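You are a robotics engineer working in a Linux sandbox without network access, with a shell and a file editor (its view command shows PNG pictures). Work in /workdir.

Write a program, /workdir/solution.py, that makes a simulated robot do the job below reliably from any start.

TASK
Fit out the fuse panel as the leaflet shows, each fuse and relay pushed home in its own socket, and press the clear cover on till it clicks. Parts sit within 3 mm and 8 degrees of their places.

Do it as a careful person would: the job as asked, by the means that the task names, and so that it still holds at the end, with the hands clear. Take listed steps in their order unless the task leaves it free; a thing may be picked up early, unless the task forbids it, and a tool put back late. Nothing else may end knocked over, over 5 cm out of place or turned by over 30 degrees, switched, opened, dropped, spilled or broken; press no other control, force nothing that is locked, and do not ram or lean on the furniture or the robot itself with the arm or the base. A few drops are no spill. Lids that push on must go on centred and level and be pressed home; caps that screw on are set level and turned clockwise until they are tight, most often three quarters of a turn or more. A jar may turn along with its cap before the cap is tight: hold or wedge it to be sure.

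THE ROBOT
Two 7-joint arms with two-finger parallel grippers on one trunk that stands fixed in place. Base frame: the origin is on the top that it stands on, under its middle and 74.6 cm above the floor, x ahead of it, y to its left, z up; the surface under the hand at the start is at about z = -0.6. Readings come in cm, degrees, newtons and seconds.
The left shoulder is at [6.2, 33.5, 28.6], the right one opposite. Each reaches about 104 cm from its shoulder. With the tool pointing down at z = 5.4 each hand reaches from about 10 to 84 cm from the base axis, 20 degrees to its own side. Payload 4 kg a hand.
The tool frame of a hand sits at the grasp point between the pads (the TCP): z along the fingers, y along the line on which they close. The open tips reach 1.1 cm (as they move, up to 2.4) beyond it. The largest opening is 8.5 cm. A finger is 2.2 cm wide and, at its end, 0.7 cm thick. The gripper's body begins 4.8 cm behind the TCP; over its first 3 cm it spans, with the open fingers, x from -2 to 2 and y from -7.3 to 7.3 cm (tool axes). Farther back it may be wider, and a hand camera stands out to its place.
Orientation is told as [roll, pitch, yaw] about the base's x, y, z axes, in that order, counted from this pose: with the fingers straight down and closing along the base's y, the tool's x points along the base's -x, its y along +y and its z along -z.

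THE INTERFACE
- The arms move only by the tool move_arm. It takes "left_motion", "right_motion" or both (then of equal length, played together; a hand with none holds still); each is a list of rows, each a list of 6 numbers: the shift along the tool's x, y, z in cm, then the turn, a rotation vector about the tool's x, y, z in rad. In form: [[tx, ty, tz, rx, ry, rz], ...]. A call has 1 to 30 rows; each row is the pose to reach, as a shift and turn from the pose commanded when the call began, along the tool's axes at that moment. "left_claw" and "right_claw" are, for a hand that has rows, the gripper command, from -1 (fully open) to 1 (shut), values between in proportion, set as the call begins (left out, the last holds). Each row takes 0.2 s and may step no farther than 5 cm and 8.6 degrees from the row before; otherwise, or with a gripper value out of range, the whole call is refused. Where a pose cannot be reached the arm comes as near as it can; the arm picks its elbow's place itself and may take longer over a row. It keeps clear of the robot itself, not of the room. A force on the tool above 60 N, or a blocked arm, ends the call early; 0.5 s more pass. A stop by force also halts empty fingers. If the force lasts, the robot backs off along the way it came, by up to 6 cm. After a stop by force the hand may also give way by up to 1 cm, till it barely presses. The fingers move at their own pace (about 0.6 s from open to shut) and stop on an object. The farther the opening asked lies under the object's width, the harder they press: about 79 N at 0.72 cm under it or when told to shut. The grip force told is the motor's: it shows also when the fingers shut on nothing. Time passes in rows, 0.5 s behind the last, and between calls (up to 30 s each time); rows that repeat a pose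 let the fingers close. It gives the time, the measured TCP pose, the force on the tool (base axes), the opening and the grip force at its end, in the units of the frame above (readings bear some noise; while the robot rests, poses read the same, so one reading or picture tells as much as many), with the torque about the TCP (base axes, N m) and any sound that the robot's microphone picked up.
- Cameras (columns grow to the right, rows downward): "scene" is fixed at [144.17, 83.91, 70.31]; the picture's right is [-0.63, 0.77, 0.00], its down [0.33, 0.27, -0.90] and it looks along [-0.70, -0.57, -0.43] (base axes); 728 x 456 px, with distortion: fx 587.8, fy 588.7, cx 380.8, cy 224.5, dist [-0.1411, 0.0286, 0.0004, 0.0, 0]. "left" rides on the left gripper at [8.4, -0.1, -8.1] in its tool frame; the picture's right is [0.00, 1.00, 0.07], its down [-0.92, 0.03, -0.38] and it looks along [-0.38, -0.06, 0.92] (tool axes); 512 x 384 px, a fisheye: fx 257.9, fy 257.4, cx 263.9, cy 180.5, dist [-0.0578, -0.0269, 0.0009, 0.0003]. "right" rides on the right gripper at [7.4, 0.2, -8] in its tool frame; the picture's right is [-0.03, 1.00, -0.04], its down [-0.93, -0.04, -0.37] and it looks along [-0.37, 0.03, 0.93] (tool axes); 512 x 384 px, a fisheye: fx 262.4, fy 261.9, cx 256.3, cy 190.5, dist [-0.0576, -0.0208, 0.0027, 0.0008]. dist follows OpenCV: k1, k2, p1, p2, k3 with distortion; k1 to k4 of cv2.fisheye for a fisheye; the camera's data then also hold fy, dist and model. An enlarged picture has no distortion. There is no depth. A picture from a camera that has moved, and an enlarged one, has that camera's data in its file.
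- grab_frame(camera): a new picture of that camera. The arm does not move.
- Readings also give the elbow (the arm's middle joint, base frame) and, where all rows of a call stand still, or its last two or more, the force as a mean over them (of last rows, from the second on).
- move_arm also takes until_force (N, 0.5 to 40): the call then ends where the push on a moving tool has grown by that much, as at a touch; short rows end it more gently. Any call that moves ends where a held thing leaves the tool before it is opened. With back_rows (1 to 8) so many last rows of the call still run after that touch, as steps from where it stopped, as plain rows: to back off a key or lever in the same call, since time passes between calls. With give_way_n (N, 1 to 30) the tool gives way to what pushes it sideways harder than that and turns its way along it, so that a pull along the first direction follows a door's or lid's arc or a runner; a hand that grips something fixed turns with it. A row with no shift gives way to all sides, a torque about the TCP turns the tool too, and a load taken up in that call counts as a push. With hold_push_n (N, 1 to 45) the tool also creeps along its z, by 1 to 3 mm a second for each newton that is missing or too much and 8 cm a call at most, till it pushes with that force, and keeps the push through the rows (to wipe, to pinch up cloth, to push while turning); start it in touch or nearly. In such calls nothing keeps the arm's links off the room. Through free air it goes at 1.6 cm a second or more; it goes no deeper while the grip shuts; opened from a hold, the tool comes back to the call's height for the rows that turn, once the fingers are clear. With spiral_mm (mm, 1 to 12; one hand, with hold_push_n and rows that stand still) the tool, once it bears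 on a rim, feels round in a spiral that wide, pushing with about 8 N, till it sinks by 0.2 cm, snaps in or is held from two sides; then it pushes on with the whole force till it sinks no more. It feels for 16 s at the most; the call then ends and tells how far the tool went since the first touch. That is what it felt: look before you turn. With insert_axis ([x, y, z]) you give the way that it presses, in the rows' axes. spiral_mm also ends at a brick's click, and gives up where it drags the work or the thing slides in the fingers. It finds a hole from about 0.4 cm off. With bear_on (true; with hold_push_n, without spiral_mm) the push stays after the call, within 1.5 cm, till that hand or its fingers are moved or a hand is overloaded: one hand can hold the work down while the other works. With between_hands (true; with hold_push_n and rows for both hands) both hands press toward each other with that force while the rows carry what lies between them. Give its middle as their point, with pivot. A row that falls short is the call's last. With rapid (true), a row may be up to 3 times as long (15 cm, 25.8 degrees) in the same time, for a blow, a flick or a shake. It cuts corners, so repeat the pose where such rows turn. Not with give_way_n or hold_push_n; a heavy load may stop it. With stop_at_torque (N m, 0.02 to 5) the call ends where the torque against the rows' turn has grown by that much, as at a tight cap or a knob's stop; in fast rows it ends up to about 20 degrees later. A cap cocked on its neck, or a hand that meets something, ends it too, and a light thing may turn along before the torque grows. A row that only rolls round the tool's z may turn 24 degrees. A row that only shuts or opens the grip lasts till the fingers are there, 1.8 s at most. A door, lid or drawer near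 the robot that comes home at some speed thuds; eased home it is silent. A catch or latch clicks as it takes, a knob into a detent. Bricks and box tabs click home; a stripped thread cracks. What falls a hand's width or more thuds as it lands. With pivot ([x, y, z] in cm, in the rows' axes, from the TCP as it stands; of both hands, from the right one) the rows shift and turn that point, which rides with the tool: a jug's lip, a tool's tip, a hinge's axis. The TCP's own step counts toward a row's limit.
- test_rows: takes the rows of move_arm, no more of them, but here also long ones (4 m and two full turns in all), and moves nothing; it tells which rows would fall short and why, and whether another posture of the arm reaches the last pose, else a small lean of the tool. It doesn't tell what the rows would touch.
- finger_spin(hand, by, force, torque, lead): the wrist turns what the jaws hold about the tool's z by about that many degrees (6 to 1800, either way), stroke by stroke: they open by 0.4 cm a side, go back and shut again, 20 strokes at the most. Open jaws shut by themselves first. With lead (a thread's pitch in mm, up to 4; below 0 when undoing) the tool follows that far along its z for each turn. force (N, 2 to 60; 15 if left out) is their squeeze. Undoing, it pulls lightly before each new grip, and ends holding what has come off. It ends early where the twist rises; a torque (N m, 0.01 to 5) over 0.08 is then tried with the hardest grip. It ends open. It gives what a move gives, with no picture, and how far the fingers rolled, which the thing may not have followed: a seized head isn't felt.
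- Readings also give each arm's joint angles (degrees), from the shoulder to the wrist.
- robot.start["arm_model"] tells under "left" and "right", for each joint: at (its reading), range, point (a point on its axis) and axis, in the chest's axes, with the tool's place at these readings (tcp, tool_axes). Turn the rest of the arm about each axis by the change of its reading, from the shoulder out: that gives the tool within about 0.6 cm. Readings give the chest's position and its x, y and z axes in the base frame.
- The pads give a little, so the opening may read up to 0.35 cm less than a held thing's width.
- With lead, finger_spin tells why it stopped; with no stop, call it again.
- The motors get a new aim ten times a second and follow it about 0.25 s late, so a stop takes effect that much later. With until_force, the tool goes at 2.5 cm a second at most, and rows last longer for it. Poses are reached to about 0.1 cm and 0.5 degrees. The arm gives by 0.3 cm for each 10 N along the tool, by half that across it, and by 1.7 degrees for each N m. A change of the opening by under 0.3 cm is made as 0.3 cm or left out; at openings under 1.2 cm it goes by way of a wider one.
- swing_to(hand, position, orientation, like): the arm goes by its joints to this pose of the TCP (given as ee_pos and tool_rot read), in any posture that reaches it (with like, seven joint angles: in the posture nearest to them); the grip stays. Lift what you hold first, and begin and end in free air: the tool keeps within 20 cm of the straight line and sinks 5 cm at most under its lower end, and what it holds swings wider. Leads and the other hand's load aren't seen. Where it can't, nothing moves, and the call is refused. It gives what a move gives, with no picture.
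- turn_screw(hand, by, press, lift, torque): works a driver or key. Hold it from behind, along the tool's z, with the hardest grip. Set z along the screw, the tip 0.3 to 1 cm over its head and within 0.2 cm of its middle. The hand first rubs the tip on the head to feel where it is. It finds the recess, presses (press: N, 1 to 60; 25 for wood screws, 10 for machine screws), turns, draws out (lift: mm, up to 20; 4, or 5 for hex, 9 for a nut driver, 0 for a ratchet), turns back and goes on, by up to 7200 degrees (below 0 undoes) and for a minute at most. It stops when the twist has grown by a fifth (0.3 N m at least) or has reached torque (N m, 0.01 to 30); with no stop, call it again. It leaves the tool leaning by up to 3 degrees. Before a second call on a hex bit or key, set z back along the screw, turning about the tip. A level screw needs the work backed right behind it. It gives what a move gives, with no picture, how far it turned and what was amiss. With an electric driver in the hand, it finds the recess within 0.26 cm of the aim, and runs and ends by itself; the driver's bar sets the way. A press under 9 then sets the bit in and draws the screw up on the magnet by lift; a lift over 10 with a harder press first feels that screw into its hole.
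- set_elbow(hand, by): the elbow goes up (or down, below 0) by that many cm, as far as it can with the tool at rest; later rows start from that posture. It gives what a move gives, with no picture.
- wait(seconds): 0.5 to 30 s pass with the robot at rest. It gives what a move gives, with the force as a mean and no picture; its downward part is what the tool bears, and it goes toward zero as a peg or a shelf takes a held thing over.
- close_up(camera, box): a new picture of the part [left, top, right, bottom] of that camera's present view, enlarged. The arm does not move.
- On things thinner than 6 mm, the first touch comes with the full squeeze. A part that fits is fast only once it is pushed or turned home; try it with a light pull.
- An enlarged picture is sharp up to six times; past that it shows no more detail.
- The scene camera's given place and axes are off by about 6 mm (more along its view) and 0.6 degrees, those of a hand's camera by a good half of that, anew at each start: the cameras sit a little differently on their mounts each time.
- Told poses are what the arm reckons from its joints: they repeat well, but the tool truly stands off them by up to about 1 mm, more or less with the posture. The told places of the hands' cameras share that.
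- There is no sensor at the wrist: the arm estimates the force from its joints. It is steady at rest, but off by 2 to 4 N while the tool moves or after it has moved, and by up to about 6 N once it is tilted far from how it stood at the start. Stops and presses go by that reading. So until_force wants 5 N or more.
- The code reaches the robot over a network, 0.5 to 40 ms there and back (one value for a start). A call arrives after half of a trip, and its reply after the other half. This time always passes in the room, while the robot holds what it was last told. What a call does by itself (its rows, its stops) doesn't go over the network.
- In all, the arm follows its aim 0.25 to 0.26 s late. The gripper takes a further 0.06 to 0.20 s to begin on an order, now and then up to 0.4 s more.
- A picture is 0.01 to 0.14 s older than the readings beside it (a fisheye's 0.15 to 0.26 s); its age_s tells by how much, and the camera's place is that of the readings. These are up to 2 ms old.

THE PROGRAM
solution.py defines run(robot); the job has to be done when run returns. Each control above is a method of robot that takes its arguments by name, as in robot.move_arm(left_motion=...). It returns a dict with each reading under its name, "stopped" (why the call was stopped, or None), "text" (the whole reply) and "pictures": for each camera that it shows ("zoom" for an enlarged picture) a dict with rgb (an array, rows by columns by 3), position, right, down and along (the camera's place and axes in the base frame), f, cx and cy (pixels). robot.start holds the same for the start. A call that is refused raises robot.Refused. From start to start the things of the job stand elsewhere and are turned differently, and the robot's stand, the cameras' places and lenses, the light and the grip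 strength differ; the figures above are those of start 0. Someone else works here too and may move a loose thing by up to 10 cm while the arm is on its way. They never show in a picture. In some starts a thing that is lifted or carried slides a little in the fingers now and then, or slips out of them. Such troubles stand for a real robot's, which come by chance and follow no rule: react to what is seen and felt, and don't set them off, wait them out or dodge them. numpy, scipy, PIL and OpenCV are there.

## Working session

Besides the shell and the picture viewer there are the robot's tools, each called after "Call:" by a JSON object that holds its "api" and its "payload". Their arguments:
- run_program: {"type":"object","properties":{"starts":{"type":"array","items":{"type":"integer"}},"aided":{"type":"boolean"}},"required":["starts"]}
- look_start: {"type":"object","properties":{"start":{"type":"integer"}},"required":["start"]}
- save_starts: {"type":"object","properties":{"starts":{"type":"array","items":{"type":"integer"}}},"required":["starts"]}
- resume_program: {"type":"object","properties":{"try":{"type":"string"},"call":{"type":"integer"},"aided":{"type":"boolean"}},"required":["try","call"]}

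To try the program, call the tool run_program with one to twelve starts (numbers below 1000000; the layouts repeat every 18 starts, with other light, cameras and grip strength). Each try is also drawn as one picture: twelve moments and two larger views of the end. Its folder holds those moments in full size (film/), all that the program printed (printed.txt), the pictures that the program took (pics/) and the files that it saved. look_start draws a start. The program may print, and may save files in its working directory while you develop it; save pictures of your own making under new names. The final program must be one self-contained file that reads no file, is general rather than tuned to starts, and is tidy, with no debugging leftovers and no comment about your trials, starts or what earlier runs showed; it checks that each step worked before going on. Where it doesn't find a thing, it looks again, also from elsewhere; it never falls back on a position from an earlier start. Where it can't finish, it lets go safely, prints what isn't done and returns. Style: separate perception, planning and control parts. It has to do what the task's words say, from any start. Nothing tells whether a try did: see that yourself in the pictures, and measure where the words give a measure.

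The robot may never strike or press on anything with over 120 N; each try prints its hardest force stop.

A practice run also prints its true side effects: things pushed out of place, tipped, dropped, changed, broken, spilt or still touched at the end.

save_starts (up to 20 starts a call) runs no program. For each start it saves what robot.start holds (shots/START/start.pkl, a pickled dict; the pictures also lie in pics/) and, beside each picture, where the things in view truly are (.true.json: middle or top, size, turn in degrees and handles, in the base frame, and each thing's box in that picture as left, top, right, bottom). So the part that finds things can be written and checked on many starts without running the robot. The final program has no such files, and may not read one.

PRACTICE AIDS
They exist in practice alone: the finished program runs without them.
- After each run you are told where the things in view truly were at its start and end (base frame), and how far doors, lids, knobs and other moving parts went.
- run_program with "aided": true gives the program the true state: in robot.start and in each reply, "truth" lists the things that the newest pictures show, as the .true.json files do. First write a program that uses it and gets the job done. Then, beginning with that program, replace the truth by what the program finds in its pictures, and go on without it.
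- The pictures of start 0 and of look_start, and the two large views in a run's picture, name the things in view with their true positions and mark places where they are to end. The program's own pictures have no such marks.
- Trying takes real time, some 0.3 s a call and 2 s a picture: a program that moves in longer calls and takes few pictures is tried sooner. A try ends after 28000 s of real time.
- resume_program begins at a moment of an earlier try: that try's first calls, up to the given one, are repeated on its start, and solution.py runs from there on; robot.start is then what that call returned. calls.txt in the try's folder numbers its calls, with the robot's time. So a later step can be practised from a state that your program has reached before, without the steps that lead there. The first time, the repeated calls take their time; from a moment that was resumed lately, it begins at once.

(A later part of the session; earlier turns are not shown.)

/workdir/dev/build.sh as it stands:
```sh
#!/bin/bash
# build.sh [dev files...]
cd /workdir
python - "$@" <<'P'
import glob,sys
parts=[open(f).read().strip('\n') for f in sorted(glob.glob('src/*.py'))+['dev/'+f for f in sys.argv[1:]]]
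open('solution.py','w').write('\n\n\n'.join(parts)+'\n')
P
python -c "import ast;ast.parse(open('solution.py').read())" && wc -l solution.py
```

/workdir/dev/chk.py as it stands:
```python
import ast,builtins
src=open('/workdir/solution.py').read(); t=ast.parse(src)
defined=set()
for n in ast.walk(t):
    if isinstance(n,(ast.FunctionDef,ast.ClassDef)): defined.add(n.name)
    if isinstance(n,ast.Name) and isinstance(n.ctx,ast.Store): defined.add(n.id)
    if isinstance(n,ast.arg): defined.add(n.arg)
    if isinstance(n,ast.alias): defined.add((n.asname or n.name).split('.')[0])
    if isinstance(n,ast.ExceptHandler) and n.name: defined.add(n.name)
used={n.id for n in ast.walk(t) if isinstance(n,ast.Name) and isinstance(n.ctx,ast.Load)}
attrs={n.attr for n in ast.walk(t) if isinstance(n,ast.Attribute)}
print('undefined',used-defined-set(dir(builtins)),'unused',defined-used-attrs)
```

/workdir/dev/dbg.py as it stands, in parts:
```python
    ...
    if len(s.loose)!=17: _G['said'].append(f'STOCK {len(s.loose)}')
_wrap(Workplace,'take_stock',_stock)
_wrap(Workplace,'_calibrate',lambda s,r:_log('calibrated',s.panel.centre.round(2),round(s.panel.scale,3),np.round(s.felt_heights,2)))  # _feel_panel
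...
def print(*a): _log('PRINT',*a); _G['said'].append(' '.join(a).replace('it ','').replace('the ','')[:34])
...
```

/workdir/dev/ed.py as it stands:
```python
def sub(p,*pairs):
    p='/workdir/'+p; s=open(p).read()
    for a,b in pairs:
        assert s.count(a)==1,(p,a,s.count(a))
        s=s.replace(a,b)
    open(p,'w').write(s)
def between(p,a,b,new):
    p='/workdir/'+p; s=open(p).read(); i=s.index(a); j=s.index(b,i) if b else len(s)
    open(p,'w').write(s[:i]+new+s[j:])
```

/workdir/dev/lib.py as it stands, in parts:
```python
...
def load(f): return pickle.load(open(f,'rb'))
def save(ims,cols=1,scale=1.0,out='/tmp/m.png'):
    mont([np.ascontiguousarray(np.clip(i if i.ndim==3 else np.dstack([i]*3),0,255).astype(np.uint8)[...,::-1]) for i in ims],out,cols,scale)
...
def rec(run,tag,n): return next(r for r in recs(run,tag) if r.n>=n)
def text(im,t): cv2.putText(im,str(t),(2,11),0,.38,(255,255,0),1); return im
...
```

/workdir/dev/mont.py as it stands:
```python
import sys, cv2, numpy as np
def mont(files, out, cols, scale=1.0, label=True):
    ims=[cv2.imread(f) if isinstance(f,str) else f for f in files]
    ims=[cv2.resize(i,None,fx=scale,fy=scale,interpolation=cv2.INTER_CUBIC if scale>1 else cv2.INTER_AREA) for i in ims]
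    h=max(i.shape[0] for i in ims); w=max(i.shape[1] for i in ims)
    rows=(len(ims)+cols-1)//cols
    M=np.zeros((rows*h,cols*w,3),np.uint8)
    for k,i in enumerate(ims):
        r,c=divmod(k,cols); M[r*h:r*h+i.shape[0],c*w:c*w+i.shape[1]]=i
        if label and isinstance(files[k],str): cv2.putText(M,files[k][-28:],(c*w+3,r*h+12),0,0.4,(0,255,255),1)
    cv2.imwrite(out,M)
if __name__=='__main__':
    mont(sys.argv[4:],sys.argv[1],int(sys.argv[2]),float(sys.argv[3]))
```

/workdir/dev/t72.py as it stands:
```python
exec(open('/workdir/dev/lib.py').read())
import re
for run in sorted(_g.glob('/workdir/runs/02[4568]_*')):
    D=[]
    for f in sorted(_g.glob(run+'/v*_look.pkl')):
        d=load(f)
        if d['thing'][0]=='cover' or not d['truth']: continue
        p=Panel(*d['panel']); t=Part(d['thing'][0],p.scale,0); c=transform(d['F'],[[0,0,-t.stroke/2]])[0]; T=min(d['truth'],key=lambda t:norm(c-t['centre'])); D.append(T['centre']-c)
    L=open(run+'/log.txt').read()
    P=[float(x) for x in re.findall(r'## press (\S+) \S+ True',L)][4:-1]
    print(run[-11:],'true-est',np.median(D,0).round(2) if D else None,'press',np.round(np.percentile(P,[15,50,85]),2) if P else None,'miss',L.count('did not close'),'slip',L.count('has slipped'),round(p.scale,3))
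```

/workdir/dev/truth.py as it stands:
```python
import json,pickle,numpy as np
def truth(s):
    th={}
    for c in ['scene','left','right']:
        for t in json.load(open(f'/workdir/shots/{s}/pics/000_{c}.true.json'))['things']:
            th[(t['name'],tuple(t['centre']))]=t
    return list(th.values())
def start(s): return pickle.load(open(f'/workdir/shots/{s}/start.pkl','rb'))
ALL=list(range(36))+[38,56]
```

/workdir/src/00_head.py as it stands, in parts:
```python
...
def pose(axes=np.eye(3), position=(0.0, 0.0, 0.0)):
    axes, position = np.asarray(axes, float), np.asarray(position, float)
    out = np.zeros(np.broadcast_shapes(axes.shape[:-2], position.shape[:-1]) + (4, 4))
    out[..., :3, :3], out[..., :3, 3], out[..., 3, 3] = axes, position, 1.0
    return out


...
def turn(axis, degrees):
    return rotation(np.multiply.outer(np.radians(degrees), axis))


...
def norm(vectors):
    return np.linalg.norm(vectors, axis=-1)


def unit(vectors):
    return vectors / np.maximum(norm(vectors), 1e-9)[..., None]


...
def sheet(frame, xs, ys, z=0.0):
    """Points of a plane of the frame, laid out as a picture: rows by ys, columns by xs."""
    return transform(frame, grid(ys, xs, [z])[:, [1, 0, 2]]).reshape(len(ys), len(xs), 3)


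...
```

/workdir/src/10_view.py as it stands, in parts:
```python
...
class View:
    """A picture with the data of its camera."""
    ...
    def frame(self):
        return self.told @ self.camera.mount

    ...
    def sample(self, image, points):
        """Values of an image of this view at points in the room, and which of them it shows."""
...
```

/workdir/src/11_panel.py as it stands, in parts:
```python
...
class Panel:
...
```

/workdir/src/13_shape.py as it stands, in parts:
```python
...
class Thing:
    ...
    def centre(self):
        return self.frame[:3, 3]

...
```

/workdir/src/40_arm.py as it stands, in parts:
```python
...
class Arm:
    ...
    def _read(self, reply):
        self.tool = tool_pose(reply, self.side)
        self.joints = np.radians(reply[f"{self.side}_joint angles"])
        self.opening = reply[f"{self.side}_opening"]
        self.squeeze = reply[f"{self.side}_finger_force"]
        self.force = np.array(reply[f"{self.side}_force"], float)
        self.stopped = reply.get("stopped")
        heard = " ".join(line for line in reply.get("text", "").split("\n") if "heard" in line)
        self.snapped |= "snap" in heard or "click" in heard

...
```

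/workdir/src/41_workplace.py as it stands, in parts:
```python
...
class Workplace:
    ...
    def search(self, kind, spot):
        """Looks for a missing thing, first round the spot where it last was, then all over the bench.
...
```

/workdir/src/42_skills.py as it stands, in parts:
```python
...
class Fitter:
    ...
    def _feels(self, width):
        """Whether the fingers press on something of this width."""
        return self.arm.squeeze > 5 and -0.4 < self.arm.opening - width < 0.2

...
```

View /tmp/m.png

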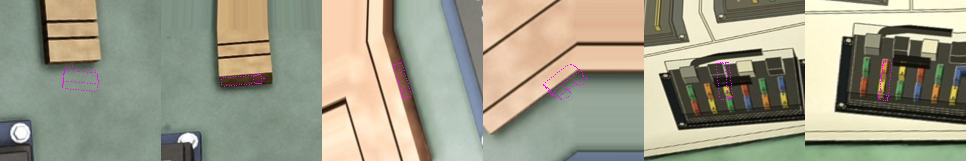

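```bash
cd /workdir && sed -i 's/LIMIT=800/LIMIT=2800/' dev/dbg.py && grep -q _feel_panel dev/dbg.py || sed -i "s/^_wrap(Workplace,'take_stock',_stock)/&\n_wrap(Workplace,'_calibrate',lambda s,r:_log('calibrated',s.panel.centre.round(2),round(s.panel.scale,3),np.round(s.felt_heights,2)))  # _feel_panel/" dev/dbg.py; dev/build.sh rec.py dbg.py && python dev/chk.py; grep -n "LIMIT=\|calibrated'" solution.py | cut -c1-120
```

```text
2439 solution.py
undefined set() unused {'_', 'zlib', '__getattr__'}
2372:_run=run; _G={'said':[]}; LIMIT=2800
2421:_wrap(Workplace,'_calibrate',lambda s,r:_log('calibrated',s.panel.centre.round(2),round(s.panel.scale,3),np.round(s
```

Call:
{"api": "run_program", "payload": {"starts": [100,106,214,232,237,215], "aided": true}}

```text
start 100: the program ran to its end; ended at 2506 s after 1504 calls; force stops 2, the hardest at 60 N; side effects: none; picture: runs/034_start100/film.png
truly, at the start (base frame, cm): fifty amp blade fuse middle [62.6, 64.2, -0.5], turned -85.0 degrees; twenty amp blade fuse middle [82.1, 53.8, -0.5], turned -127.0 degrees; thirty amp blade fuse middle [58.8, 16.7, -0.5], turned 157.0 degrees; sixty amp blade fuse middle [55.7, 47.4, -0.5], turned -93.0 degrees; forty amp blade fuse middle [79.9, 62.1, -0.5], turned 36.0 degrees; twenty amp blade fuse middle [67.9, 40.7, -0.5], turned 46.0 degrees; thirty amp blade fuse middle [91.9, 27.1, -0.5], turned -170.0 degrees; forty amp blade fuse middle [88.5, 33.1, -0.5], turned -74.0 degrees; twenty amp blade fuse middle [83.4, 27.1, -0.5], turned -175.0 degrees; fifty amp blade fuse middle [59.4, 52.2, -0.5], turned -22.0 degrees; thirty amp blade fuse middle [70.1, 21.1, -0.5], turned 123.0 degrees; sixty amp blade fuse middle [37.0, 36.5, -0.5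], turned -75.0 degrees; pump relay middle [14.7, 23.2, 0.2], turned 9.0 degrees; fan relay middle [42.8, 39.9, 0.2], turned 148.0 degrees; horn relay middle [64.6, 13.6, 0.2], turned 47.0 degrees; fan relay middle [50.8, 21.2, 1.0], turned -142.0 degrees
truly, at the end (base frame, cm): fifty amp blade fuse middle [54.3, 24.1, 2.8], turned -138.0 degrees; twenty amp blade fuse middle [55.8, 31.1, 2.8], turned 42.0 degrees; thirty amp blade fuse middle [58.6, 28.0, 2.8], turned -138.0 degrees; sixty amp blade fuse middle [62.3, 36.9, 2.8], turned -138.0 degrees; forty amp blade fuse middle [53.7, 29.1, 2.8], turned -138.0 degrees; twenty amp blade fuse middle [65.1, 33.8, 2.8], turned -138.0 degrees; thirty amp blade fuse middle [51.5, 27.2, 2.8], turned 42.0 degrees; forty amp blade fuse middle [62.9, 31.9, 2.8], turned -138.0 degrees; twenty amp blade fuse middle [56.5, 26.0, 2.8], turned 42.0 degrees; fifty amp blade fuse middle [58.0, 33.0, 2.8], turned 42.0 degrees; thirty amp blade fuse middle [60.1, 34.9, 2.8], turned 42.0 degrees; sixty amp blade fuse middle [60.8, 29.9, 2.8], turned -138.0 degrees; pump relay middle [48.8, 31.0, 3.0], turned 42.0 degrees; fan relay middle [52.1, 34.0, 3.0], turned 42.0 degrees; horn relay middle [55.4, 37.0, 3.1], turned 42.0 degrees; fan relay middle [58.7, 40.0, 3.0], turned -138.0 degrees
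sim 2506 cpu 289 refused 3 fan: has slipped out of fingers x1; fan: fingers did not close on it x1; 20 A: fingers did not close on it x1; 20 A: has slipped out of fingers x2; Not laid down: has slipped out of  x1; 30 A: fingers did not close on it x2; 30 A: has slipped out of fingers x1; 40 A: fingers did not close on it x3; 50 A: fingers did not close on it x4; 60 A: has slipped out of fingers x1; 60 A: fingers did not close on it x2; All rel

start 106: the program ran to its end; ended at 1464 s after 1045 calls; force stops 0; side effects: none; picture: runs/034_start106/film.png
truly, at the start (base frame, cm): fifty amp blade fuse middle [54.0, 8.5, 0.0], turned -80.0 degrees; twenty amp blade fuse middle [22.1, -9.9, 0.0], turned -100.0 degrees; thirty amp blade fuse middle [40.0, -6.2, 0.0], turned -169.0 degrees; sixty amp blade fuse middle [24.8, 16.8, 0.0], turned -123.0 degrees; forty amp blade fuse middle [29.6, -23.1, 0.0], turned 16.0 degrees; twenty amp blade fuse middle [33.6, -17.8, 0.0], turned -26.0 degrees; thirty amp blade fuse middle [51.1, -12.6, 1.5], turned 84.0 degrees; forty amp blade fuse middle [46.1, -19.5, 0.0], turned -100.0 degrees; twenty amp blade fuse middle [64.1, -18.9, 0.0], turned -176.0 degrees; fifty amp blade fuse middle [21.2, -21.1, 0.0], turned 104.0 degrees; thirty amp blade fuse middle [38.4, 15.1, 0.0], turned 30.0 degrees; sixty amp blade fuse middle [57.6, -22.1, 0.0], turned 151.0 degrees; pump relay middle [60.9, 4.8, 0.7], turned -65.0 degrees; fan relay middle [67.7, -5.1, 1.2], turned -6.0 degrees; horn relay middle [74.5, -2.0, 0.7], turned -67.0 degrees; fan relay middle [80.7, -6.4, 0.7], turned 124.0 degrees
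truly, at the end (base frame, cm): fifty amp blade fuse middle [62.5, -1.9, 3.2], turned 174.0 degrees; twenty amp blade fuse middle [48.7, -0.5, 3.2], turned 174.0 degrees; thirty amp blade fuse middle [57.0, -1.4, 3.2], turned 174.0 degrees; sixty amp blade fuse middle [54.2, -1.1, 3.2], turned 174.0 degrees; forty amp blade fuse middle [59.3, -5.6, 3.2], turned 174.0 degrees; twenty amp blade fuse middle [56.6, -5.3, 3.2], turned 174.0 degrees; thirty amp blade fuse middle [51.0, -4.8, 3.2], turned 174.0 degrees; forty amp blade fuse middle [51.4, -0.8, 3.2], turned 174.0 degrees; twenty amp blade fuse middle [59.7, -1.6, 3.2], turned 174.0 degrees; fifty amp blade fuse middle [53.8, -5.1, 3.2], turned 174.0 degrees; thirty amp blade fuse middle [62.1, -5.9, 3.2], turned 174.0 degrees; sixty amp blade fuse middle [48.3, -4.5, 3.2], turned 174.0 degrees; pump relay middle [61.1, -10.2, 3.5], turned 174.0 degrees; fan relay middle [56.9, -9.8, 3.4], turned 174.0 degrees; horn relay middle [52.6, -9.4, 3.4], turned 174.0 degrees; fan relay middle [48.4, -9.0, 3.5], turned 174.0 degrees
sim 1464 cpu 168 refused 8 fan: no free way for arm x1; All relays and fuses are home, and x1

start 214: the program ran to its end; ended at 2095 s after 1673 calls; force stops 1, the hardest at 60 N; side effects: none; picture: runs/034_start214/film.png
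truly, at the start (base frame, cm): fifty amp blade fuse middle [54.0, 8.5, 0.0], turned -80.0 degrees; twenty amp blade fuse middle [22.1, -9.9, 0.0], turned -100.0 degrees; thirty amp blade fuse middle [40.0, -6.2, 0.0], turned -169.0 degrees; sixty amp blade fuse middle [24.8, 16.8, 0.0], turned -123.0 degrees; forty amp blade fuse middle [29.6, -23.1, 0.0], turned 16.0 degrees; twenty amp blade fuse middle [33.6, -17.8, 0.0], turned -26.0 degrees; thirty amp blade fuse middle [50.9, -12.5, 1.5], turned 84.0 degrees; forty amp blade fuse middle [46.1, -19.5, 0.0], turned -100.0 degrees; twenty amp blade fuse middle [64.1, -18.9, 0.0], turned -176.0 degrees; fifty amp blade fuse middle [21.2, -21.1, 0.0], turned 104.0 degrees; thirty amp blade fuse middle [38.4, 15.1, 0.0], turned 30.0 degrees; sixty amp blade fuse middle [57.6, -22.1, 0.0], turned 151.0 degrees; pump relay middle [60.9, 4.8, 0.7], turned -65.0 degrees; fan relay middle [67.6, -5.1, 1.2], turned -6.0 degrees; horn relay middle [74.5, -2.0, 0.7], turned -67.0 degrees; fan relay middle [80.7, -6.4, 0.7], turned 124.0 degrees
truly, at the end (base frame, cm): fifty amp blade fuse middle [62.5, -1.9, 3.2], turned 174.0 degrees; twenty amp blade fuse middle [59.7, -1.6, 3.2], turned 174.0 degrees; thirty amp blade fuse middle [51.0, -4.8, 3.2], turned 174.0 degrees; sixty amp blade fuse middle [48.3, -4.5, 3.2], turned 174.0 degrees; forty amp blade fuse middle [59.3, -5.6, 3.2], turned 174.0 degrees; twenty amp blade fuse middle [56.6, -5.3, 3.2], turned 174.0 degrees; thirty amp blade fuse middle [62.1, -5.9, 3.2], turned -6.0 degrees; forty amp blade fuse middle [51.4, -0.8, 3.2], turned 174.0 degrees; twenty amp blade fuse middle [48.7, -0.5, 3.2], turned 174.0 degrees; fifty amp blade fuse middle [53.8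, -5.0, 3.2], turned 174.0 degrees; thirty amp blade fuse middle [57.0, -1.3, 3.2], turned 174.0 degrees; sixty amp blade fuse middle [54.2, -1.1, 3.2], turned 174.0 degrees; pump relay middle [61.1, -10.3, 3.4], turned 174.0 degrees; fan relay middle [48.4, -9.0, 3.4], turned 174.0 degrees; horn relay middle [52.6, -9.4, 3.4], turned 174.0 degrees; fan relay middle [56.9, -9.8, 3.4], turned 174.0 degrees
sim 2095 cpu 357 refused 12 fan: no free way for arm x1; horn: fingers did not close on it x1; 30 A: something is in its way x1; Not laid down: cannot be brought t x1; All relays and fuses are home, and x1

start 232: the program ran to its end; ended at 1409 s after 1033 calls; force stops 0; side effects: none; picture: runs/034_start232/film.png
truly, at the start (base frame, cm): fifty amp blade fuse middle [54.0, 8.5, 0.0], turned -80.0 degrees; twenty amp blade fuse middle [22.1, -9.9, 0.0], turned -100.0 degrees; thirty amp blade fuse middle [40.0, -6.2, 0.0], turned -169.0 degrees; sixty amp blade fuse middle [24.8, 16.8, 0.0], turned -123.0 degrees; forty amp blade fuse middle [29.6, -23.1, 0.0], turned 16.0 degrees; twenty amp blade fuse middle [33.6, -17.8, 0.0], turned -26.0 degrees; thirty amp blade fuse middle [51.2, -12.6, 1.5], turned 84.0 degrees; forty amp blade fuse middle [46.1, -19.5, 0.0], turned -100.0 degrees; twenty amp blade fuse middle [64.1, -18.9, 0.0], turned -176.0 degrees; fifty amp blade fuse middle [21.2, -21.1, 0.0], turned 104.0 degrees; thirty amp blade fuse middle [38.4, 15.1, 0.0], turned 30.0 degrees; sixty amp blade fuse middle [57.6, -22.1, 0.0], turned 151.0 degrees; pump relay middle [60.9, 4.8, 0.7], turned -65.0 degrees; fan relay middle [67.6, -5.1, 1.2], turned -6.0 degrees; horn relay middle [74.5, -2.0, 0.7], turned -67.0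 degrees; fan relay middle [80.7, -6.4, 0.7], turned 124.0 degrees
truly, at the end (base frame, cm): fifty amp blade fuse middle [62.5, -1.9, 3.2], turned 174.0 degrees; twenty amp blade fuse middle [48.7, -0.5, 3.2], turned 174.0 degrees; thirty amp blade fuse middle [62.1, -5.9, 3.2], turned 174.0 degrees; sixty amp blade fuse middle [54.2, -1.1, 3.2], turned 174.0 degrees; forty amp blade fuse middle [59.3, -5.6, 3.2], turned 174.0 degrees; twenty amp blade fuse middle [59.7, -1.6, 3.2], turned 174.0 degrees; thirty amp blade fuse middle [51.0, -4.8, 3.2], turned 174.0 degrees; forty amp blade fuse middle [51.4, -0.8, 3.2], turned 174.0 degrees; twenty amp blade fuse middle [56.6, -5.3, 3.2], turned 174.0 degrees; fifty amp blade fuse middle [53.8, -5.1, 3.2], turned 174.0 degrees; thirty amp blade fuse middle [57.0, -1.4, 3.2], turned 174.0 degrees; sixty amp blade fuse middle [48.3, -4.5, 3.2], turned 174.0 degrees; pump relay middle [61.1, -10.2, 3.4], turned 174.0 degrees; fan relay middle [56.9, -9.8, 3.5], turned 174.0 degrees; horn relay middle [52.6, -9.4, 3.5], turned 174.0 degrees; fan relay middle [48.4, -9.0, 3.5], turned 174.0 degrees
sim 1409 cpu 123 refused 7 fan: no free way for arm x1; All relays and fuses are home, and x1

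start 237: the program ran to its end; ended at 1742 s after 1261 calls; force stops 0; side effects: none; picture: runs/034_start237/film.png
truly, at the start (base frame, cm): fifty amp blade fuse middle [11.1, -16.2, -0.4], turned -134.0 degrees; twenty amp blade fuse middle [30.1, -11.4, -0.4], turned 104.0 degrees; thirty amp blade fuse middle [34.4, -7.5, 0.8], turned -179.0 degrees; sixty amp blade fuse middle [16.7, 15.6, -0.4], turned 128.0 degrees; forty amp blade fuse middle [39.9, 14.8, -0.4], turned 17.0 degrees; twenty amp blade fuse middle [33.4, 27.3, -0.4], turned -112.0 degrees; thirty amp blade fuse middle [9.7, -9.4, -0.4], turned -59.0 degrees; forty amp blade fuse middle [33.4, 14.0, -0.4], turned -94.0 degrees; twenty amp blade fuse middle [8.1, 10.3, -0.4], turned 130.0 degrees; fifty amp blade fuse middle [14.9, -10.0, -0.4], turned 100.0 degrees; thirty amp blade fuse middle [21.1, -15.1, -0.4], turned 14.0 degrees; sixty amp blade fuse middle [45.0, -14.0, -0.4], turned -144.0 degrees; pump relay middle [65.0, 3.6, 0.3], turned 125.0 degrees; fan relay middle [73.4, -25.4, 0.3], turned 87.0 degrees; horn relay middle [80.3, 2.5, 0.3], turned 172.0 degrees; fan relay middle [73.6, -19.3, 0.3], turned 168.0 degrees
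truly, at the end (base frame, cm): fifty amp blade fuse middle [45.1, 1.4, 2.9], turned -180.0 degrees; twenty amp blade fuse middle [50.8, 5.6, 3.0], turned -180.0 degrees; thirty amp blade fuse middle [42.2, 1.4, 2.9], turned -180.0 degrees; sixty amp blade fuse middle [39.3, 1.4, 2.9], turned 0.0 degrees; forty amp blade fuse middle [42.2, 5.5, 2.9], turned 0.0 degrees; twenty amp blade fuse middle [48.0, 1.4, 2.8], turned -180.0 degrees; thirty amp blade fuse middle [47.9, 5.6, 2.9], turned -180.0 degrees; forty amp blade fuse middle [50.8, 1.5, 2.9], turned -180.0 degrees; twenty amp blade fuse middle [39.3, 5.5, 2.9], turned -180.0 degrees; fifty amp blade fuse middle [53.7, 5.6, 2.9], turned -180.0 degrees; thirty amp blade fuse middle [53.7, 1.5, 2.9], turned -180.0 degrees; sixty amp blade fuse middle [45.0, 5.6, 2.9], turned 0.0 degrees; pump relay middle [53.2, -3.1, 3.1], turned -180.0 degrees; fan relay middle [39.9, -3.2, 3.1], turned 0.0 degrees; horn relay middle [44.3, -3.2, 3.1], turned -180.0 degrees; fan relay middle [48.8, -3.1, 3.1], turned -180.0 degrees
sim 1742 cpu 216 refused 4 fan: has slipped out of fingers x2; cover: does not look as expected x1; All relays and fuses are home, and x1

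start 215: the program ran to its end; ended at 1413 s after 1015 calls; force stops 0; side effects: none; picture: runs/034_start215/film.png
truly, at the start (base frame, cm): fifty amp blade fuse middle [36.9, -9.3, -0.4], turned 56.0 degrees; twenty amp blade fuse middle [30.6, -11.2, -0.4], turned -52.0 degrees; thirty amp blade fuse middle [45.2, -9.0, -0.1], turned -89.0 degrees; sixty amp blade fuse middle [33.2, 19.5, -0.4], turned -100.0 degrees; forty amp blade fuse middle [33.7, -2.8, 0.1], turned -174.0 degrees; twenty amp blade fuse middle [50.4, -9.4, -0.4], turned -48.0 degrees; thirty amp blade fuse middle [23.9, -11.7, -0.4], turned -53.0 degrees; forty amp blade fuse middle [21.6, 19.4, -0.4], turned 180.0 degrees; twenty amp blade fuse middle [22.6, 24.9, -0.4], turned 169.0 degrees; fifty amp blade fuse middle [9.9, 1.4, -0.4], turned 89.0 degrees; thirty amp blade fuse middle [40.3, 22.7, -0.4], turned 50.0 degrees; sixty amp blade fuse middle [10.2, -7.5, -0.4], turned -89.0 degrees; pump relay middle [49.2, 16.6, 0.3], turned -54.0 degrees; fan relay middle [58.3, -10.6, 0.3], turned 84.0 degrees; horn relay middle [82.1, 1.5, 0.3], turned 7.0 degrees; fan relay middle [74.6, 4.5, 0.3], turned -111.0 degrees
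truly, at the end (base frame, cm): fifty amp blade fuse middle [43.9, 3.9, 2.8], turned -174.0 degrees; twenty amp blade fuse middle [49.1, 8.5, 2.8], turned -174.0 degrees; thirty amp blade fuse middle [52.3, 4.8, 2.8], turned -174.0 degrees; sixty amp blade fuse middle [38.3, 3.3, 2.9], turned 6.0 degrees; forty amp blade fuse middle [49.5, 4.5, 2.9], turned -174.0 degrees; twenty amp blade fuse middle [37.9, 7.4, 2.8], turned 6.0 degrees; thirty amp blade fuse middle [41.1, 3.6, 2.8], turned -174.0 degrees; forty amp blade fuse middle [40.7, 7.7, 2.8], turned 6.0 degrees; twenty amp blade fuse middle [46.7, 4.2, 2.8], turned -174.0 degrees; fifty amp blade fuse middle [51.9, 8.8, 2.8], turned -174.0 degrees; thirty amp blade fuse middle [46.3, 8.2, 2.9], turned -174.0 degrees; sixty amp blade fuse middle [43.5, 7.9, 2.8], turned -174.0 degrees; pump relay middle [52.2, 0.3, 3.1], turned -174.0 degrees; fan relay middle [47.9, -0.2, 3.1], turned -174.0 degrees; horn relay middle [43.6, -0.6, 3.1], turned -174.0 degrees; fan relay middle [39.3, -1.1, 3.1], turned -174.0 degrees
sim 1413 cpu 113 refused 7 40 A: fingers did not close on it x1; All relays and fuses are home, and x1
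```

```bash
cd /workdir && for r in runs/034_*; do grep "## calibrated" $r/log.txt | sed -n 2,3p | cut -c15- | tr '\n' ' '; echo; done; sed -i "s/02\[4568\]_/034_/" dev/t72.py; python dev/t72.py; grep -n -B7 "did not close" runs/034_start100/log.txt | sed -n 10,45p | sed -E 's/ q\[[^]]*\]//; s/move_arm left//; s/^[0-9]+[-:]//' | cut -c1-170
```

```text
[56.54 32.35  2.25] 0.967 [] [56.52 32.33  2.34] 0.966 [2.35] 
[55.02 -5.37  2.86] 0.926 [] [55.03 -5.4   2.78] 0.926 [2.78] 
[55.14 -5.4   2.77] 0.927 [] [55.15 -5.42  2.72] 0.926 [2.72] 
[45.32  3.82  2.37] 0.939 [] [45.31  3.82  2.41] 0.939 [2.42] 
[55.16 -5.47  2.74] 0.927 [] [55.16 -5.48  2.73] 0.927 [2.73] 
[46.45  1.2   2.44] 0.961 [] [46.45  1.19  2.4 ] 0.961 [2.4] 
34_start100 true-est [ 0.06 -0.14  0.01] press [-0.03 -0.02  0.  ] miss 13 slip 6 0.966
34_start106 true-est [ 0.08  0.03 -0.04] press [-0.02 -0.    0.05] miss 0 slip 0 0.926
34_start214 true-est [-0.   -0.02  0.02] press [-0.02  0.    0.12] miss 1 slip 0 0.926
34_start215 true-est [ 0.   -0.02 -0.04] press [-0.07 -0.    0.04] miss 1 slip 0 0.939
34_start232 true-est [-0.02  0.04  0.01] press [-0.02  0.01  0.05] miss 0 slip 0 0.927
34_start237 true-est [0.01 0.01 0.04] press [-0.02  0.02  0.12] miss 0 slip 2 0.961
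453 t=779.1  {'left_claw': 0.03} -> [81.76, 27.02, 8.59] [0.0, 14.9, -174.3] F[-0.5, -0.7, 0.6] op 4.15 0.0 []
## look 20 A q0.80 dtip[ 0.   -0.04  0.03] rot[-0.1  0.   0. ] vs twenty d[ 0.01  0.15 -0.01] tilt 90/90
455 t=780.1  {} -> [82.69, 27.22, 5.22] [0.0, 14.9, -174.3] F[0.0, -1.7, -0.1] op 4.15 0.1 []
456 t=782.0  {'until_force': 10} -> [83.55, 27.31, 1.78] [0.0, 14.9, -174.3] F[-0.2, -1.3, -0.4] op 4.15 0.1 []
457 t=783.0  {'left_claw': 0.41} -> [83.55, 27.31, 1.79] [0.0, 14.9, -174.3] F[-0.1, -1.4, -0.5] op 2.85 4.9 []
458 t=783.9  {'left_claw': 0.03} -> [83.55, 27.31, 1.78] [0.0, 14.9, -174.3] F[-0.1, -1.3, -0.8] op 4.09 0.0 []
459 t=785.0  {} -> [82.65, 27.17, 5.09] [0.0, 14.9, -174.3] F[0.3, -1.9, 0.7] op 4.09 0.0 []
## PRINT 20 A: the fingers did not close on it
--
682 t=1153.8  {'left_claw': 0.03} -> [59.3, 16.55, 8.74] [0.0, -0.2, 157.4] F[-0.7, -1.7, 0.4] op 4.15 0.0 []
## look 30 A q0.77 dtip[-0.01 -0.02  0.08] rot[-0.1  0.1 -0. ] vs thirty d[0.01 0.09 0.04] tilt 90/90
684 t=1154.8  {} -> [59.37, 16.53, 5.2] [0.0, -0.2, 157.4] F[-1.0, -0.5, 0.3] op 4.15 0.1 []
685 t=1156.8  {'until_force': 10} -> [59.4, 16.55, 1.68] [0.0, -0.2, 157.4] F[0.1, -1.6, 1.7] op 4.15 0.1 []
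686 t=1162.3  {'left_claw': 0.41} -> [59.4, 16.55, 1.7] [-0.1, -0.2, 157.4] F[0.1, -1.3, 1.9] op 2.85 4.4 []
687 t=1163.6  {'left_claw': 0.03} -> [59.4, 16.54, 1.7] [-0.1, -0.2, 157.4] F[0.2, -1.6, 1.5] op 4.09 0.1 []
688 t=1164.7  {} -> [59.34, 16.55, 5.2] [0.0, -0.2, 157.4] F[-0.7, -1.8, -0.6] op 4.09 0.0 []
## PRINT 30 A: the fingers did not close on it
--
858 t=1489.2  {'left_claw': 0.03} -> [47.26, 2.49, 5.42] [0.2, 54.8, -119.8] F[-0.6, -2.6, 0.5] op 4.15 0.1 []
## look 30 A q0.73 dtip[ 0.    0.05 -0.23] rot[ 0.5 -0.   0. ] vs thirty d[ 0.01 -0.16  0.25] tilt 90/90
860 t=1490.3  {} -> [48.76, 5.2, 3.41] [0.2, 54.8, -119.2] F[-1.4, -3.3, 0.6] op 4.15 0.0 []
861 t=1492.2  {'until_force': 10} -> [50.21, 7.68, 1.39] [0.1, 54.9, -119.2] F[-0.9, -2.3, 1.2] op 4.15 0.0 []
862 t=1497.7  {'left_claw': 0.41} -> [50.2, 7.68, 1.39] [0.1, 54.9, -119.2] F[-0.7, -2.5, 1.4] op 2.85 4.8 []
863 t=1498.6  {'left_claw': 0.03} -> [50.2, 7.68, 1.38] [0.1, 54.9, -119.2] F[-0.6, -2.7, 1.2] op 4.09 0.0 []
864 t=1499.8  {} -> [48.78, 5.09, 3.5] [0.2, 54.8, -119.2] F[-0.3, -2.9, -0.4] op 4.09 0.0 []
## PRINT 30 A: the fingers did not close on it
--
934 t=1594.3  {'left_claw': -0.08} -> [85.56, 32.44, 8.33] [0.0, 19.9, -163.4] F[-0.7, -1.4, 0.7] op 4.65 0.1 []
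## look 40 A q0.81 dtip[-0.01  0.   -0.04] rot[-0.5  0.  -0. ] vs forty d[ 0.01  0.   -0.21] tilt 90/90
936 t=1595.5  {} -> [86.75, 32.8, 5.0] [0.0, 20.0, -163.9] F[-0.9, -1.2, 1.3] op 4.65 0.1 []
937 t=1597.4  {'until_force': 10} -> [87.78, 33.11, 1.7] [0.0, 20.0, -163.9] F[-1.5, -1.3, 1.1] op 4.65 0.0 []
938 t=1603.0  {'left_claw': 0.29} -> [87.79, 33.11, 1.74] [0.0, 20.0, -163.9] F[-1.4, -1.4, 0.7] op 3.29 4.6 []
939 t=1603.9  {'left_claw': -0.08} -> [87.78, 33.1, 1.72] [0.0, 20.0, -163.9] F[-1.5, -1.4, 0.3] op 4.56 0.1 []
940 t=1605.2  {} -> [86.7, 32.77, 4.96] [0.0, 20.0, -163.9] F[-0.2, -1.7, 0.8] op 4.56 0.1 []
## PRINT 40 A: the fingers did not close on it
--
```

```bash
cd /workdir && cat > dev/t76.py <<'E'
import re,glob,numpy as np
for run in sorted(glob.glob('runs/02[456]_*')+glob.glob('runs/034_*')):
    L=open(run+'/log.txt').read().split('\n'); first=[];bad=[];slip=[];firm=[]
    for i,l in enumerate(L):
        g=lambda k:re.search(r'op (\S+) (\S+)',L[k])
        if l.startswith('## look') and i+3<len(L) and 'claw' in L[i+3] and 'until_force' in L[i+2]: first.append(float(g(i+3)[2]))
        if 'did not close' in l and g(i-3): bad.append(g(i-3)[2])
        if 'has slipped' in l and g(i-1): slip.append(g(i-1)[2])
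        if l.startswith('## pushin') and g(i-2): firm.append(float(g(i-2)[2]))
    if first and (bad or slip or np.percentile(first,10)<8): print(run[5:].replace('_start',' '),np.percentile(first,[10,50,90]).round(0),np.median(firm).round() if firm else '','miss',*bad,'slip',*slip)
E
python dev/t76.py
```

```text
024 24 [16. 16. 16.] 36.0 miss 0.0 0.1 slip 0.2
024 29 [16. 17. 17.] 55.0 miss 0.1 slip
024 30 [17. 17. 18.] 17.0 miss slip 0.0
024 4 [19. 19. 20.] 19.0 miss 0.1 slip
024 5 [15. 17. 20.] 53.0 miss 0.1 slip 0.1 0.4 0.1
024 9 [14. 15. 19.] 46.0 miss 0.0 slip
025 15 [16. 16. 17.] 35.0 miss slip 0.1
025 19 [19. 20. 20.] 66.0 miss slip 0.1
025 21 [18. 19. 20.] 39.0 miss 0.1 slip
025 31 [18. 19. 20.] 28.0 miss 0.0 slip
025 32 [17. 20. 20.] 55.0 miss 0.6 slip 0.0
025 34 [6. 6. 7.] 21.0 miss slip
026 51 [19. 19. 20.] 49.0 miss slip 0.0
026 69 [20. 21. 22.] 71.0 miss 0.0 slip
034 100 [ 5.  6. 11.] 20.0 miss 4.4 4.9 4.4 4.8 4.6 4.8 4.6 4.7 4.8 4.8 4.9 4.9 5.0 slip 4.9 4.7 5.0 4.5 5.0 4.9
034 214 [17. 20. 21.] 27.0 miss 0.0 slip
034 215 [19. 21. 22.] 74.0 miss 0.1 slip
034 237 [22. 26. 27.] 68.0 miss slip 0.0 0.0
```

```bash
cd /workdir && grep "##" runs/034_start214/log.txt | cut -c4-140 | awk '/no free way/{print p2; print p1; print; n=3; next} n>0{print; n--} {p2=p1;p1=$0}'; echo; grep -n "##" runs/034_start214/log.txt | grep -v "## press" | sed -n '/plan 30 A/,/plan 40 A/p' | cut -c1-135 | awk '/pushin.*False/{n++; if(n>2) next} {print}' | head -50; grep -n "stopped\|60 N" runs/034_start214/log.txt runs/034_start100/log.txt | grep -v until_force | sed -E 's/ q\[[^]]*\]//' | cut -c1-260 | head
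```

```text
plan fan [81.  -6.8  0.7] right relocate z tilt 30 skew 0 cost 20
calibrated [55.17 -5.42  2.73] 0.926 [2.72]
PRINT fan: no free way for the arm
plan fan [81.  -6.8  0.7] right relocate z tilt 20 skew 0 cost 16
look fan q0.75 dtip[-0.   -0.01 -0.01] rot[0.1 0.1 0. ] vs fan d[ 0.02  0.06 -0.02] tilt 90/90
hand fan q0.90 dtip[-0.01 -0.01 -0.02] rot[ 0.1 -0.   0.1] vs fan d[ 0.04  0.03 -0.01] tilt 90/90

765:## plan 30 A [37.9 14.8 -0. ] left insert y tilt 45 skew 0 cost 30
769:## look 30 A q0.79 dtip[ 0.01  0.04 -0.05] rot[-0.8 -0.   0. ] vs thirty d[ 0.02 -0.06  0.01] tilt 90/90
774:## hand 30 A q0.91 dtip[-0.    0.03 -0.01] rot[ 0.  -0.1 -0. ] vs thirty d[ 0.04 -0.1   0.05] tilt 90/90
779:## hand 30 A q0.85 dtip[-0.01 -0.02  0.03] rot[-0.3 -0.1  0. ] vs thirty d[ 0.02 -0.07  0.06] tilt 0/0
793:## pushin 30 A True [-0.06  0.06 -0.61] 10 vs thirty d[ 0.02  0.02 -0.  ] tilt 0/0
796:## inserted 2 30 A
814:## plan 30 A [ 50.6 -12.4   2. ] NONE
826:## inspect 30 A q0.39 3 [ 55.8 -14.2   0.9] vs thirty d[-0.24 -0.22  0.89] tilt 90/48 0.0
829:## found [([55.5, -13.7, 1.1], 0.53), ([39.4, -6.2, -0.0], 0.64)]
830:## found [([56.7, -1.4, 4.7], 0.51)]
835:## inspect 30 A q0.57 3 [ 55.5 -13.6   1.3] vs thirty d[-0.03 -0.   -0.06] tilt 29/48 0.0
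836:## plan 30 A [ 55.5 -13.6   1.3] left insert y tilt 24 skew 0 cost 10
839:## look 30 A q0.65 dtip[ 0.01  0.04 -0.01] rot[ 0.1 -0.1  0.1] vs thirty d[-0.04 -0.05 -0.06] tilt 29/48
844:## hand 30 A q0.65 dtip[-0.09 -0.    0.07] rot[-0.   0.1 -0. ] vs thirty d[-0.18 -0.01 -0.13] tilt 28/38
848:## hand 30 A q0.80 dtip[-0.02  0.01  0.02] rot[-0.1 -0.   0. ] vs thirty d[-0.18 -0.06 -0.14] tilt 0/9
860:## pushin 30 A False [-0.04  0.05 -0.11] 10 vs thirty d[-0.24  0.03 -0.17] tilt 0/6
877:## pushin 30 A False [-0.02  0.07 -0.37] 10 vs thirty d[-0.26 -0.01 -0.14] tilt 0/3
879:## PRINT 30 A: something is in its way
881:## PRINT Not laid down: it cannot be brought there as it is held
890:## inspect 30 A q0.74 2 [71.6 11.2 -0. ] vs thirty d[ 0.01 -0.02  0.05] tilt 90/90 0.0
891:## plan 30 A [71.6 11.2 -0. ] left relocate y tilt 10 skew 0 cost 10
894:## look 30 A q0.81 dtip[-0.   -0.02 -0.  ] rot[-0.  0.  0.] vs thirty d[0.02 0.   0.05] tilt 90/90
899:## hand 30 A q0.93 dtip[-0.   -0.04 -0.01] rot[-0.1 -0.1  0. ] vs thirty d[0.01 0.09 0.02] tilt 90/90
905:## plan 30 A [62.2 18.1 -0. ] left insert y tilt 45 skew 0 cost 25
908:## look 30 A q0.77 dtip[0.   0.06 0.04] rot[ 0. -0. -0.] vs thirty d[ 0.02 -0.06  0.07] tilt 90/90
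913:## hand 30 A q0.96 dtip[ 0.    0.02 -0.01] rot[-0.  -0.1 -0. ] vs thirty d[ 0.08 -0.09  0.08] tilt 90/90
916:## hand 30 A q0.82 dtip[-0.02 -0.    0.01] rot[-0.1 -0.1  0. ] vs thirty d[ 0.08 -0.04  0.07] tilt 0/0
930:## pushin 30 A True [-0.04  0.05 -0.58] 10 vs thirty d[0.04 0.03 0.07] tilt 0/0
933:## inserted 6 30 A
953:## plan 30 A [39.4 -6.3 -0. ] left relocate y tilt 0 skew 0 cost 6
956:## look 30 A q0.73 dtip[-0.01 -0.02  0.01] rot[ 0.2  0.1 -0. ] vs thirty d[ 0.02 -0.01  0.02] tilt 90/90
961:## hand 30 A q0.99 dtip[ 0.01  0.01 -0.01] rot[ 0.1 -0.1 -0. ] vs thirty d[0.03 0.04 0.06] tilt 90/90
967:## plan 30 A [ 32.7 -16.2  -0. ] left insert y tilt 45 skew 0 cost 24
970:## look 30 A q0.79 dtip[ 0.    0.02 -0.03] rot[ 0.1 -0.   0. ] vs thirty d[ 0.02 -0.11  0.  ] tilt 90/90
975:## hand 30 A q0.91 dtip[-0.01  0.03  0.01] rot[ 0.  -0.1 -0. ] vs thirty d[ 0.   -0.04 -0.02] tilt 90/90
978:## hand 30 A q0.82 dtip[-0.01  0.   -0.01] rot[-0.1 -0.   0. ] vs thirty d[ 0.05 -0.02  0.04] tilt 0/0
991:## pushin 30 A True [-0.02  0.05 -0.63] 10 vs thirty d[ 0.07 -0.07  0.02] tilt 0/1
994:## inserted 10 30 A
1011:## plan 40 A [ 46.2 -18.9  -0. ] left relocate y tilt 5 skew 0 cost 5
runs/034_start214/log.txt:583:615 t=781.6 move_arm left {} -> [52.6, -9.31, 7.44] [-0.7, 0.3, 84.3] F[-1.5, 1.8, 1.6] op 0.0 28.1 ['heard: snap', 'stopped in row 1 (left hand): the force on the tool passed its limit at 60 N (the readings are from after the sto
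runs/034_start100/log.txt:323:408 t=716.4 move_arm left {} -> [58.39, 40.01, 7.13] [-1.0, 0.2, 132.4] F[-0.2, -2.3, 1.0] op 0.0 15.8 ['heard: snap', 'stopped in row 1 (left hand): the force on the tool passed its limit at 60 N (the readings are from after the 
runs/034_start100/log.txt:701:797 t=1338.7 move_arm left {} -> [51.38, 27.2, 6.81] [-0.4, 0.2, 133.0] F[-0.2, -1.3, 2.0] op 0.0 15.4 ['heard: snap', 'stopped in row 1 (left hand): the force on the tool passed its limit at 60 N (the readings are from after the 
```

```bash
cd /workdir && cat > dev/e.py <<'E'
from ed import *
sub('src/40_arm.py',
('''        self.squeeze = reply[f"{self.side}_finger_force"]
''','''        self.squeezing = reply[f"{self.side}_finger_force"] > 1.5
'''))
s=open('/workdir/src/42_skills.py').read().replace('arm.squeeze > 5','arm.squeezing')
open('/workdir/src/42_skills.py','w').write(s)
E
(cd dev && python e.py); grep -n "squeez" src/*.py | cut -c1-150
cat > dev/t77.py <<'E'
exec(open('/workdir/dev/lib.py').read())
ims=[]
for run in ['034_start100','034_start214','034_start237','034_start215','026_start40','026_start69']:
    p=Panel(*load(f'/workdir/runs/{run}/stock.pkl')['panel']); V=rec(run,'survey',0).views
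    n=int(run.split('start')[1])
    for c in ('left','right','scene'):
        d=json.load(open(f'/workdir/runs/{run}/pics/000_{c}.json')); d['rgb']=cv2.imread(f'/workdir/runs/{run}/pics/000_{c}.png')[...,::-1]; V.append(View(d))
    F=pose(p.frame[:3,:3],[*p.centre[:2],p.bench])@pose(turn(X,60),(0,22,0))
    G=sheet(F,np.arange(-27,27,.125),np.arange(34,0,-.125))
    def merit(v): return v.sample(v.rgb,G[::8,::8])[1].mean()**3*v.focal[0]/norm(v.position-G[136,216])*(unit(v.position-G[136,216])@F[:3,2])
    v=max(V,key=merit); ims.append(text(v.sample(v.rgb,G)[0].copy(),run))
save(ims,3)
E
python dev/t77.py
```

```text
src/40_arm.py:25:        self.squeezing = reply[f"{self.side}_finger_force"] > 1.5
src/42_skills.py:113:        return self.arm.squeezing and -0.4 < self.arm.opening - width < 0.2
src/42_skills.py:245:            if arm.squeezing:
src/42_skills.py:254:        if arm.squeezing:
```

View /tmp/m.png

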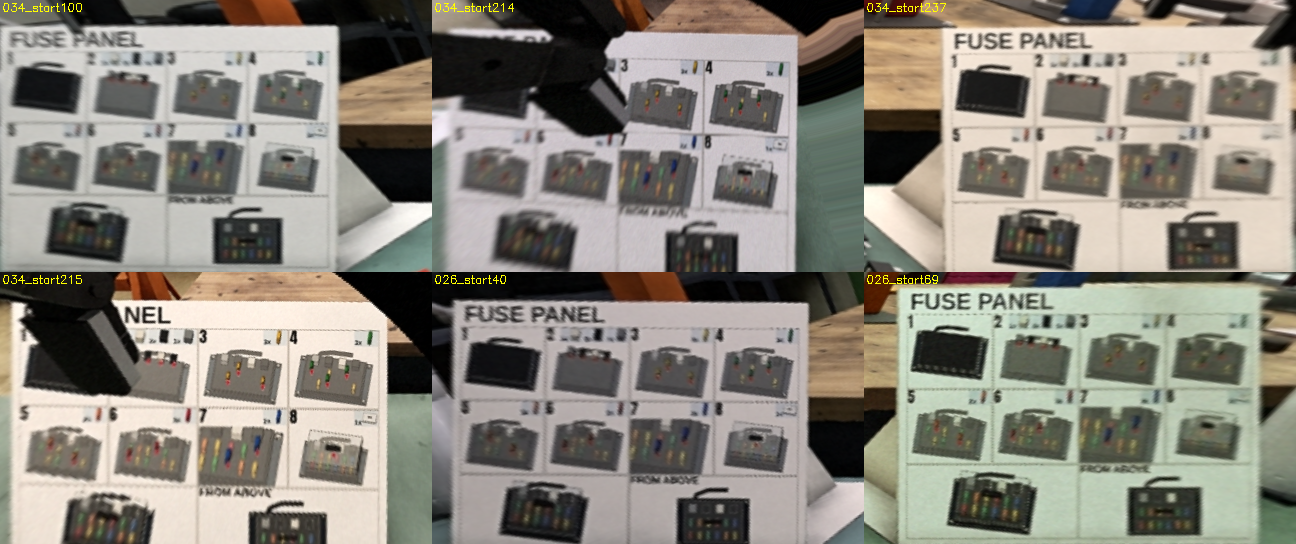

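```bash
cd /workdir && dev/build.sh && python dev/chk.py; grep -nE "truth|pickle|open\(|_log|TODO" solution.py; cp solution.py dev/final_v2.py; md5sum solution.py
```

```text
2346 solution.py
undefined set() unused {'run', '_'}
b8151797f59f49bbe6739e462cb6fa96  solution.py
```

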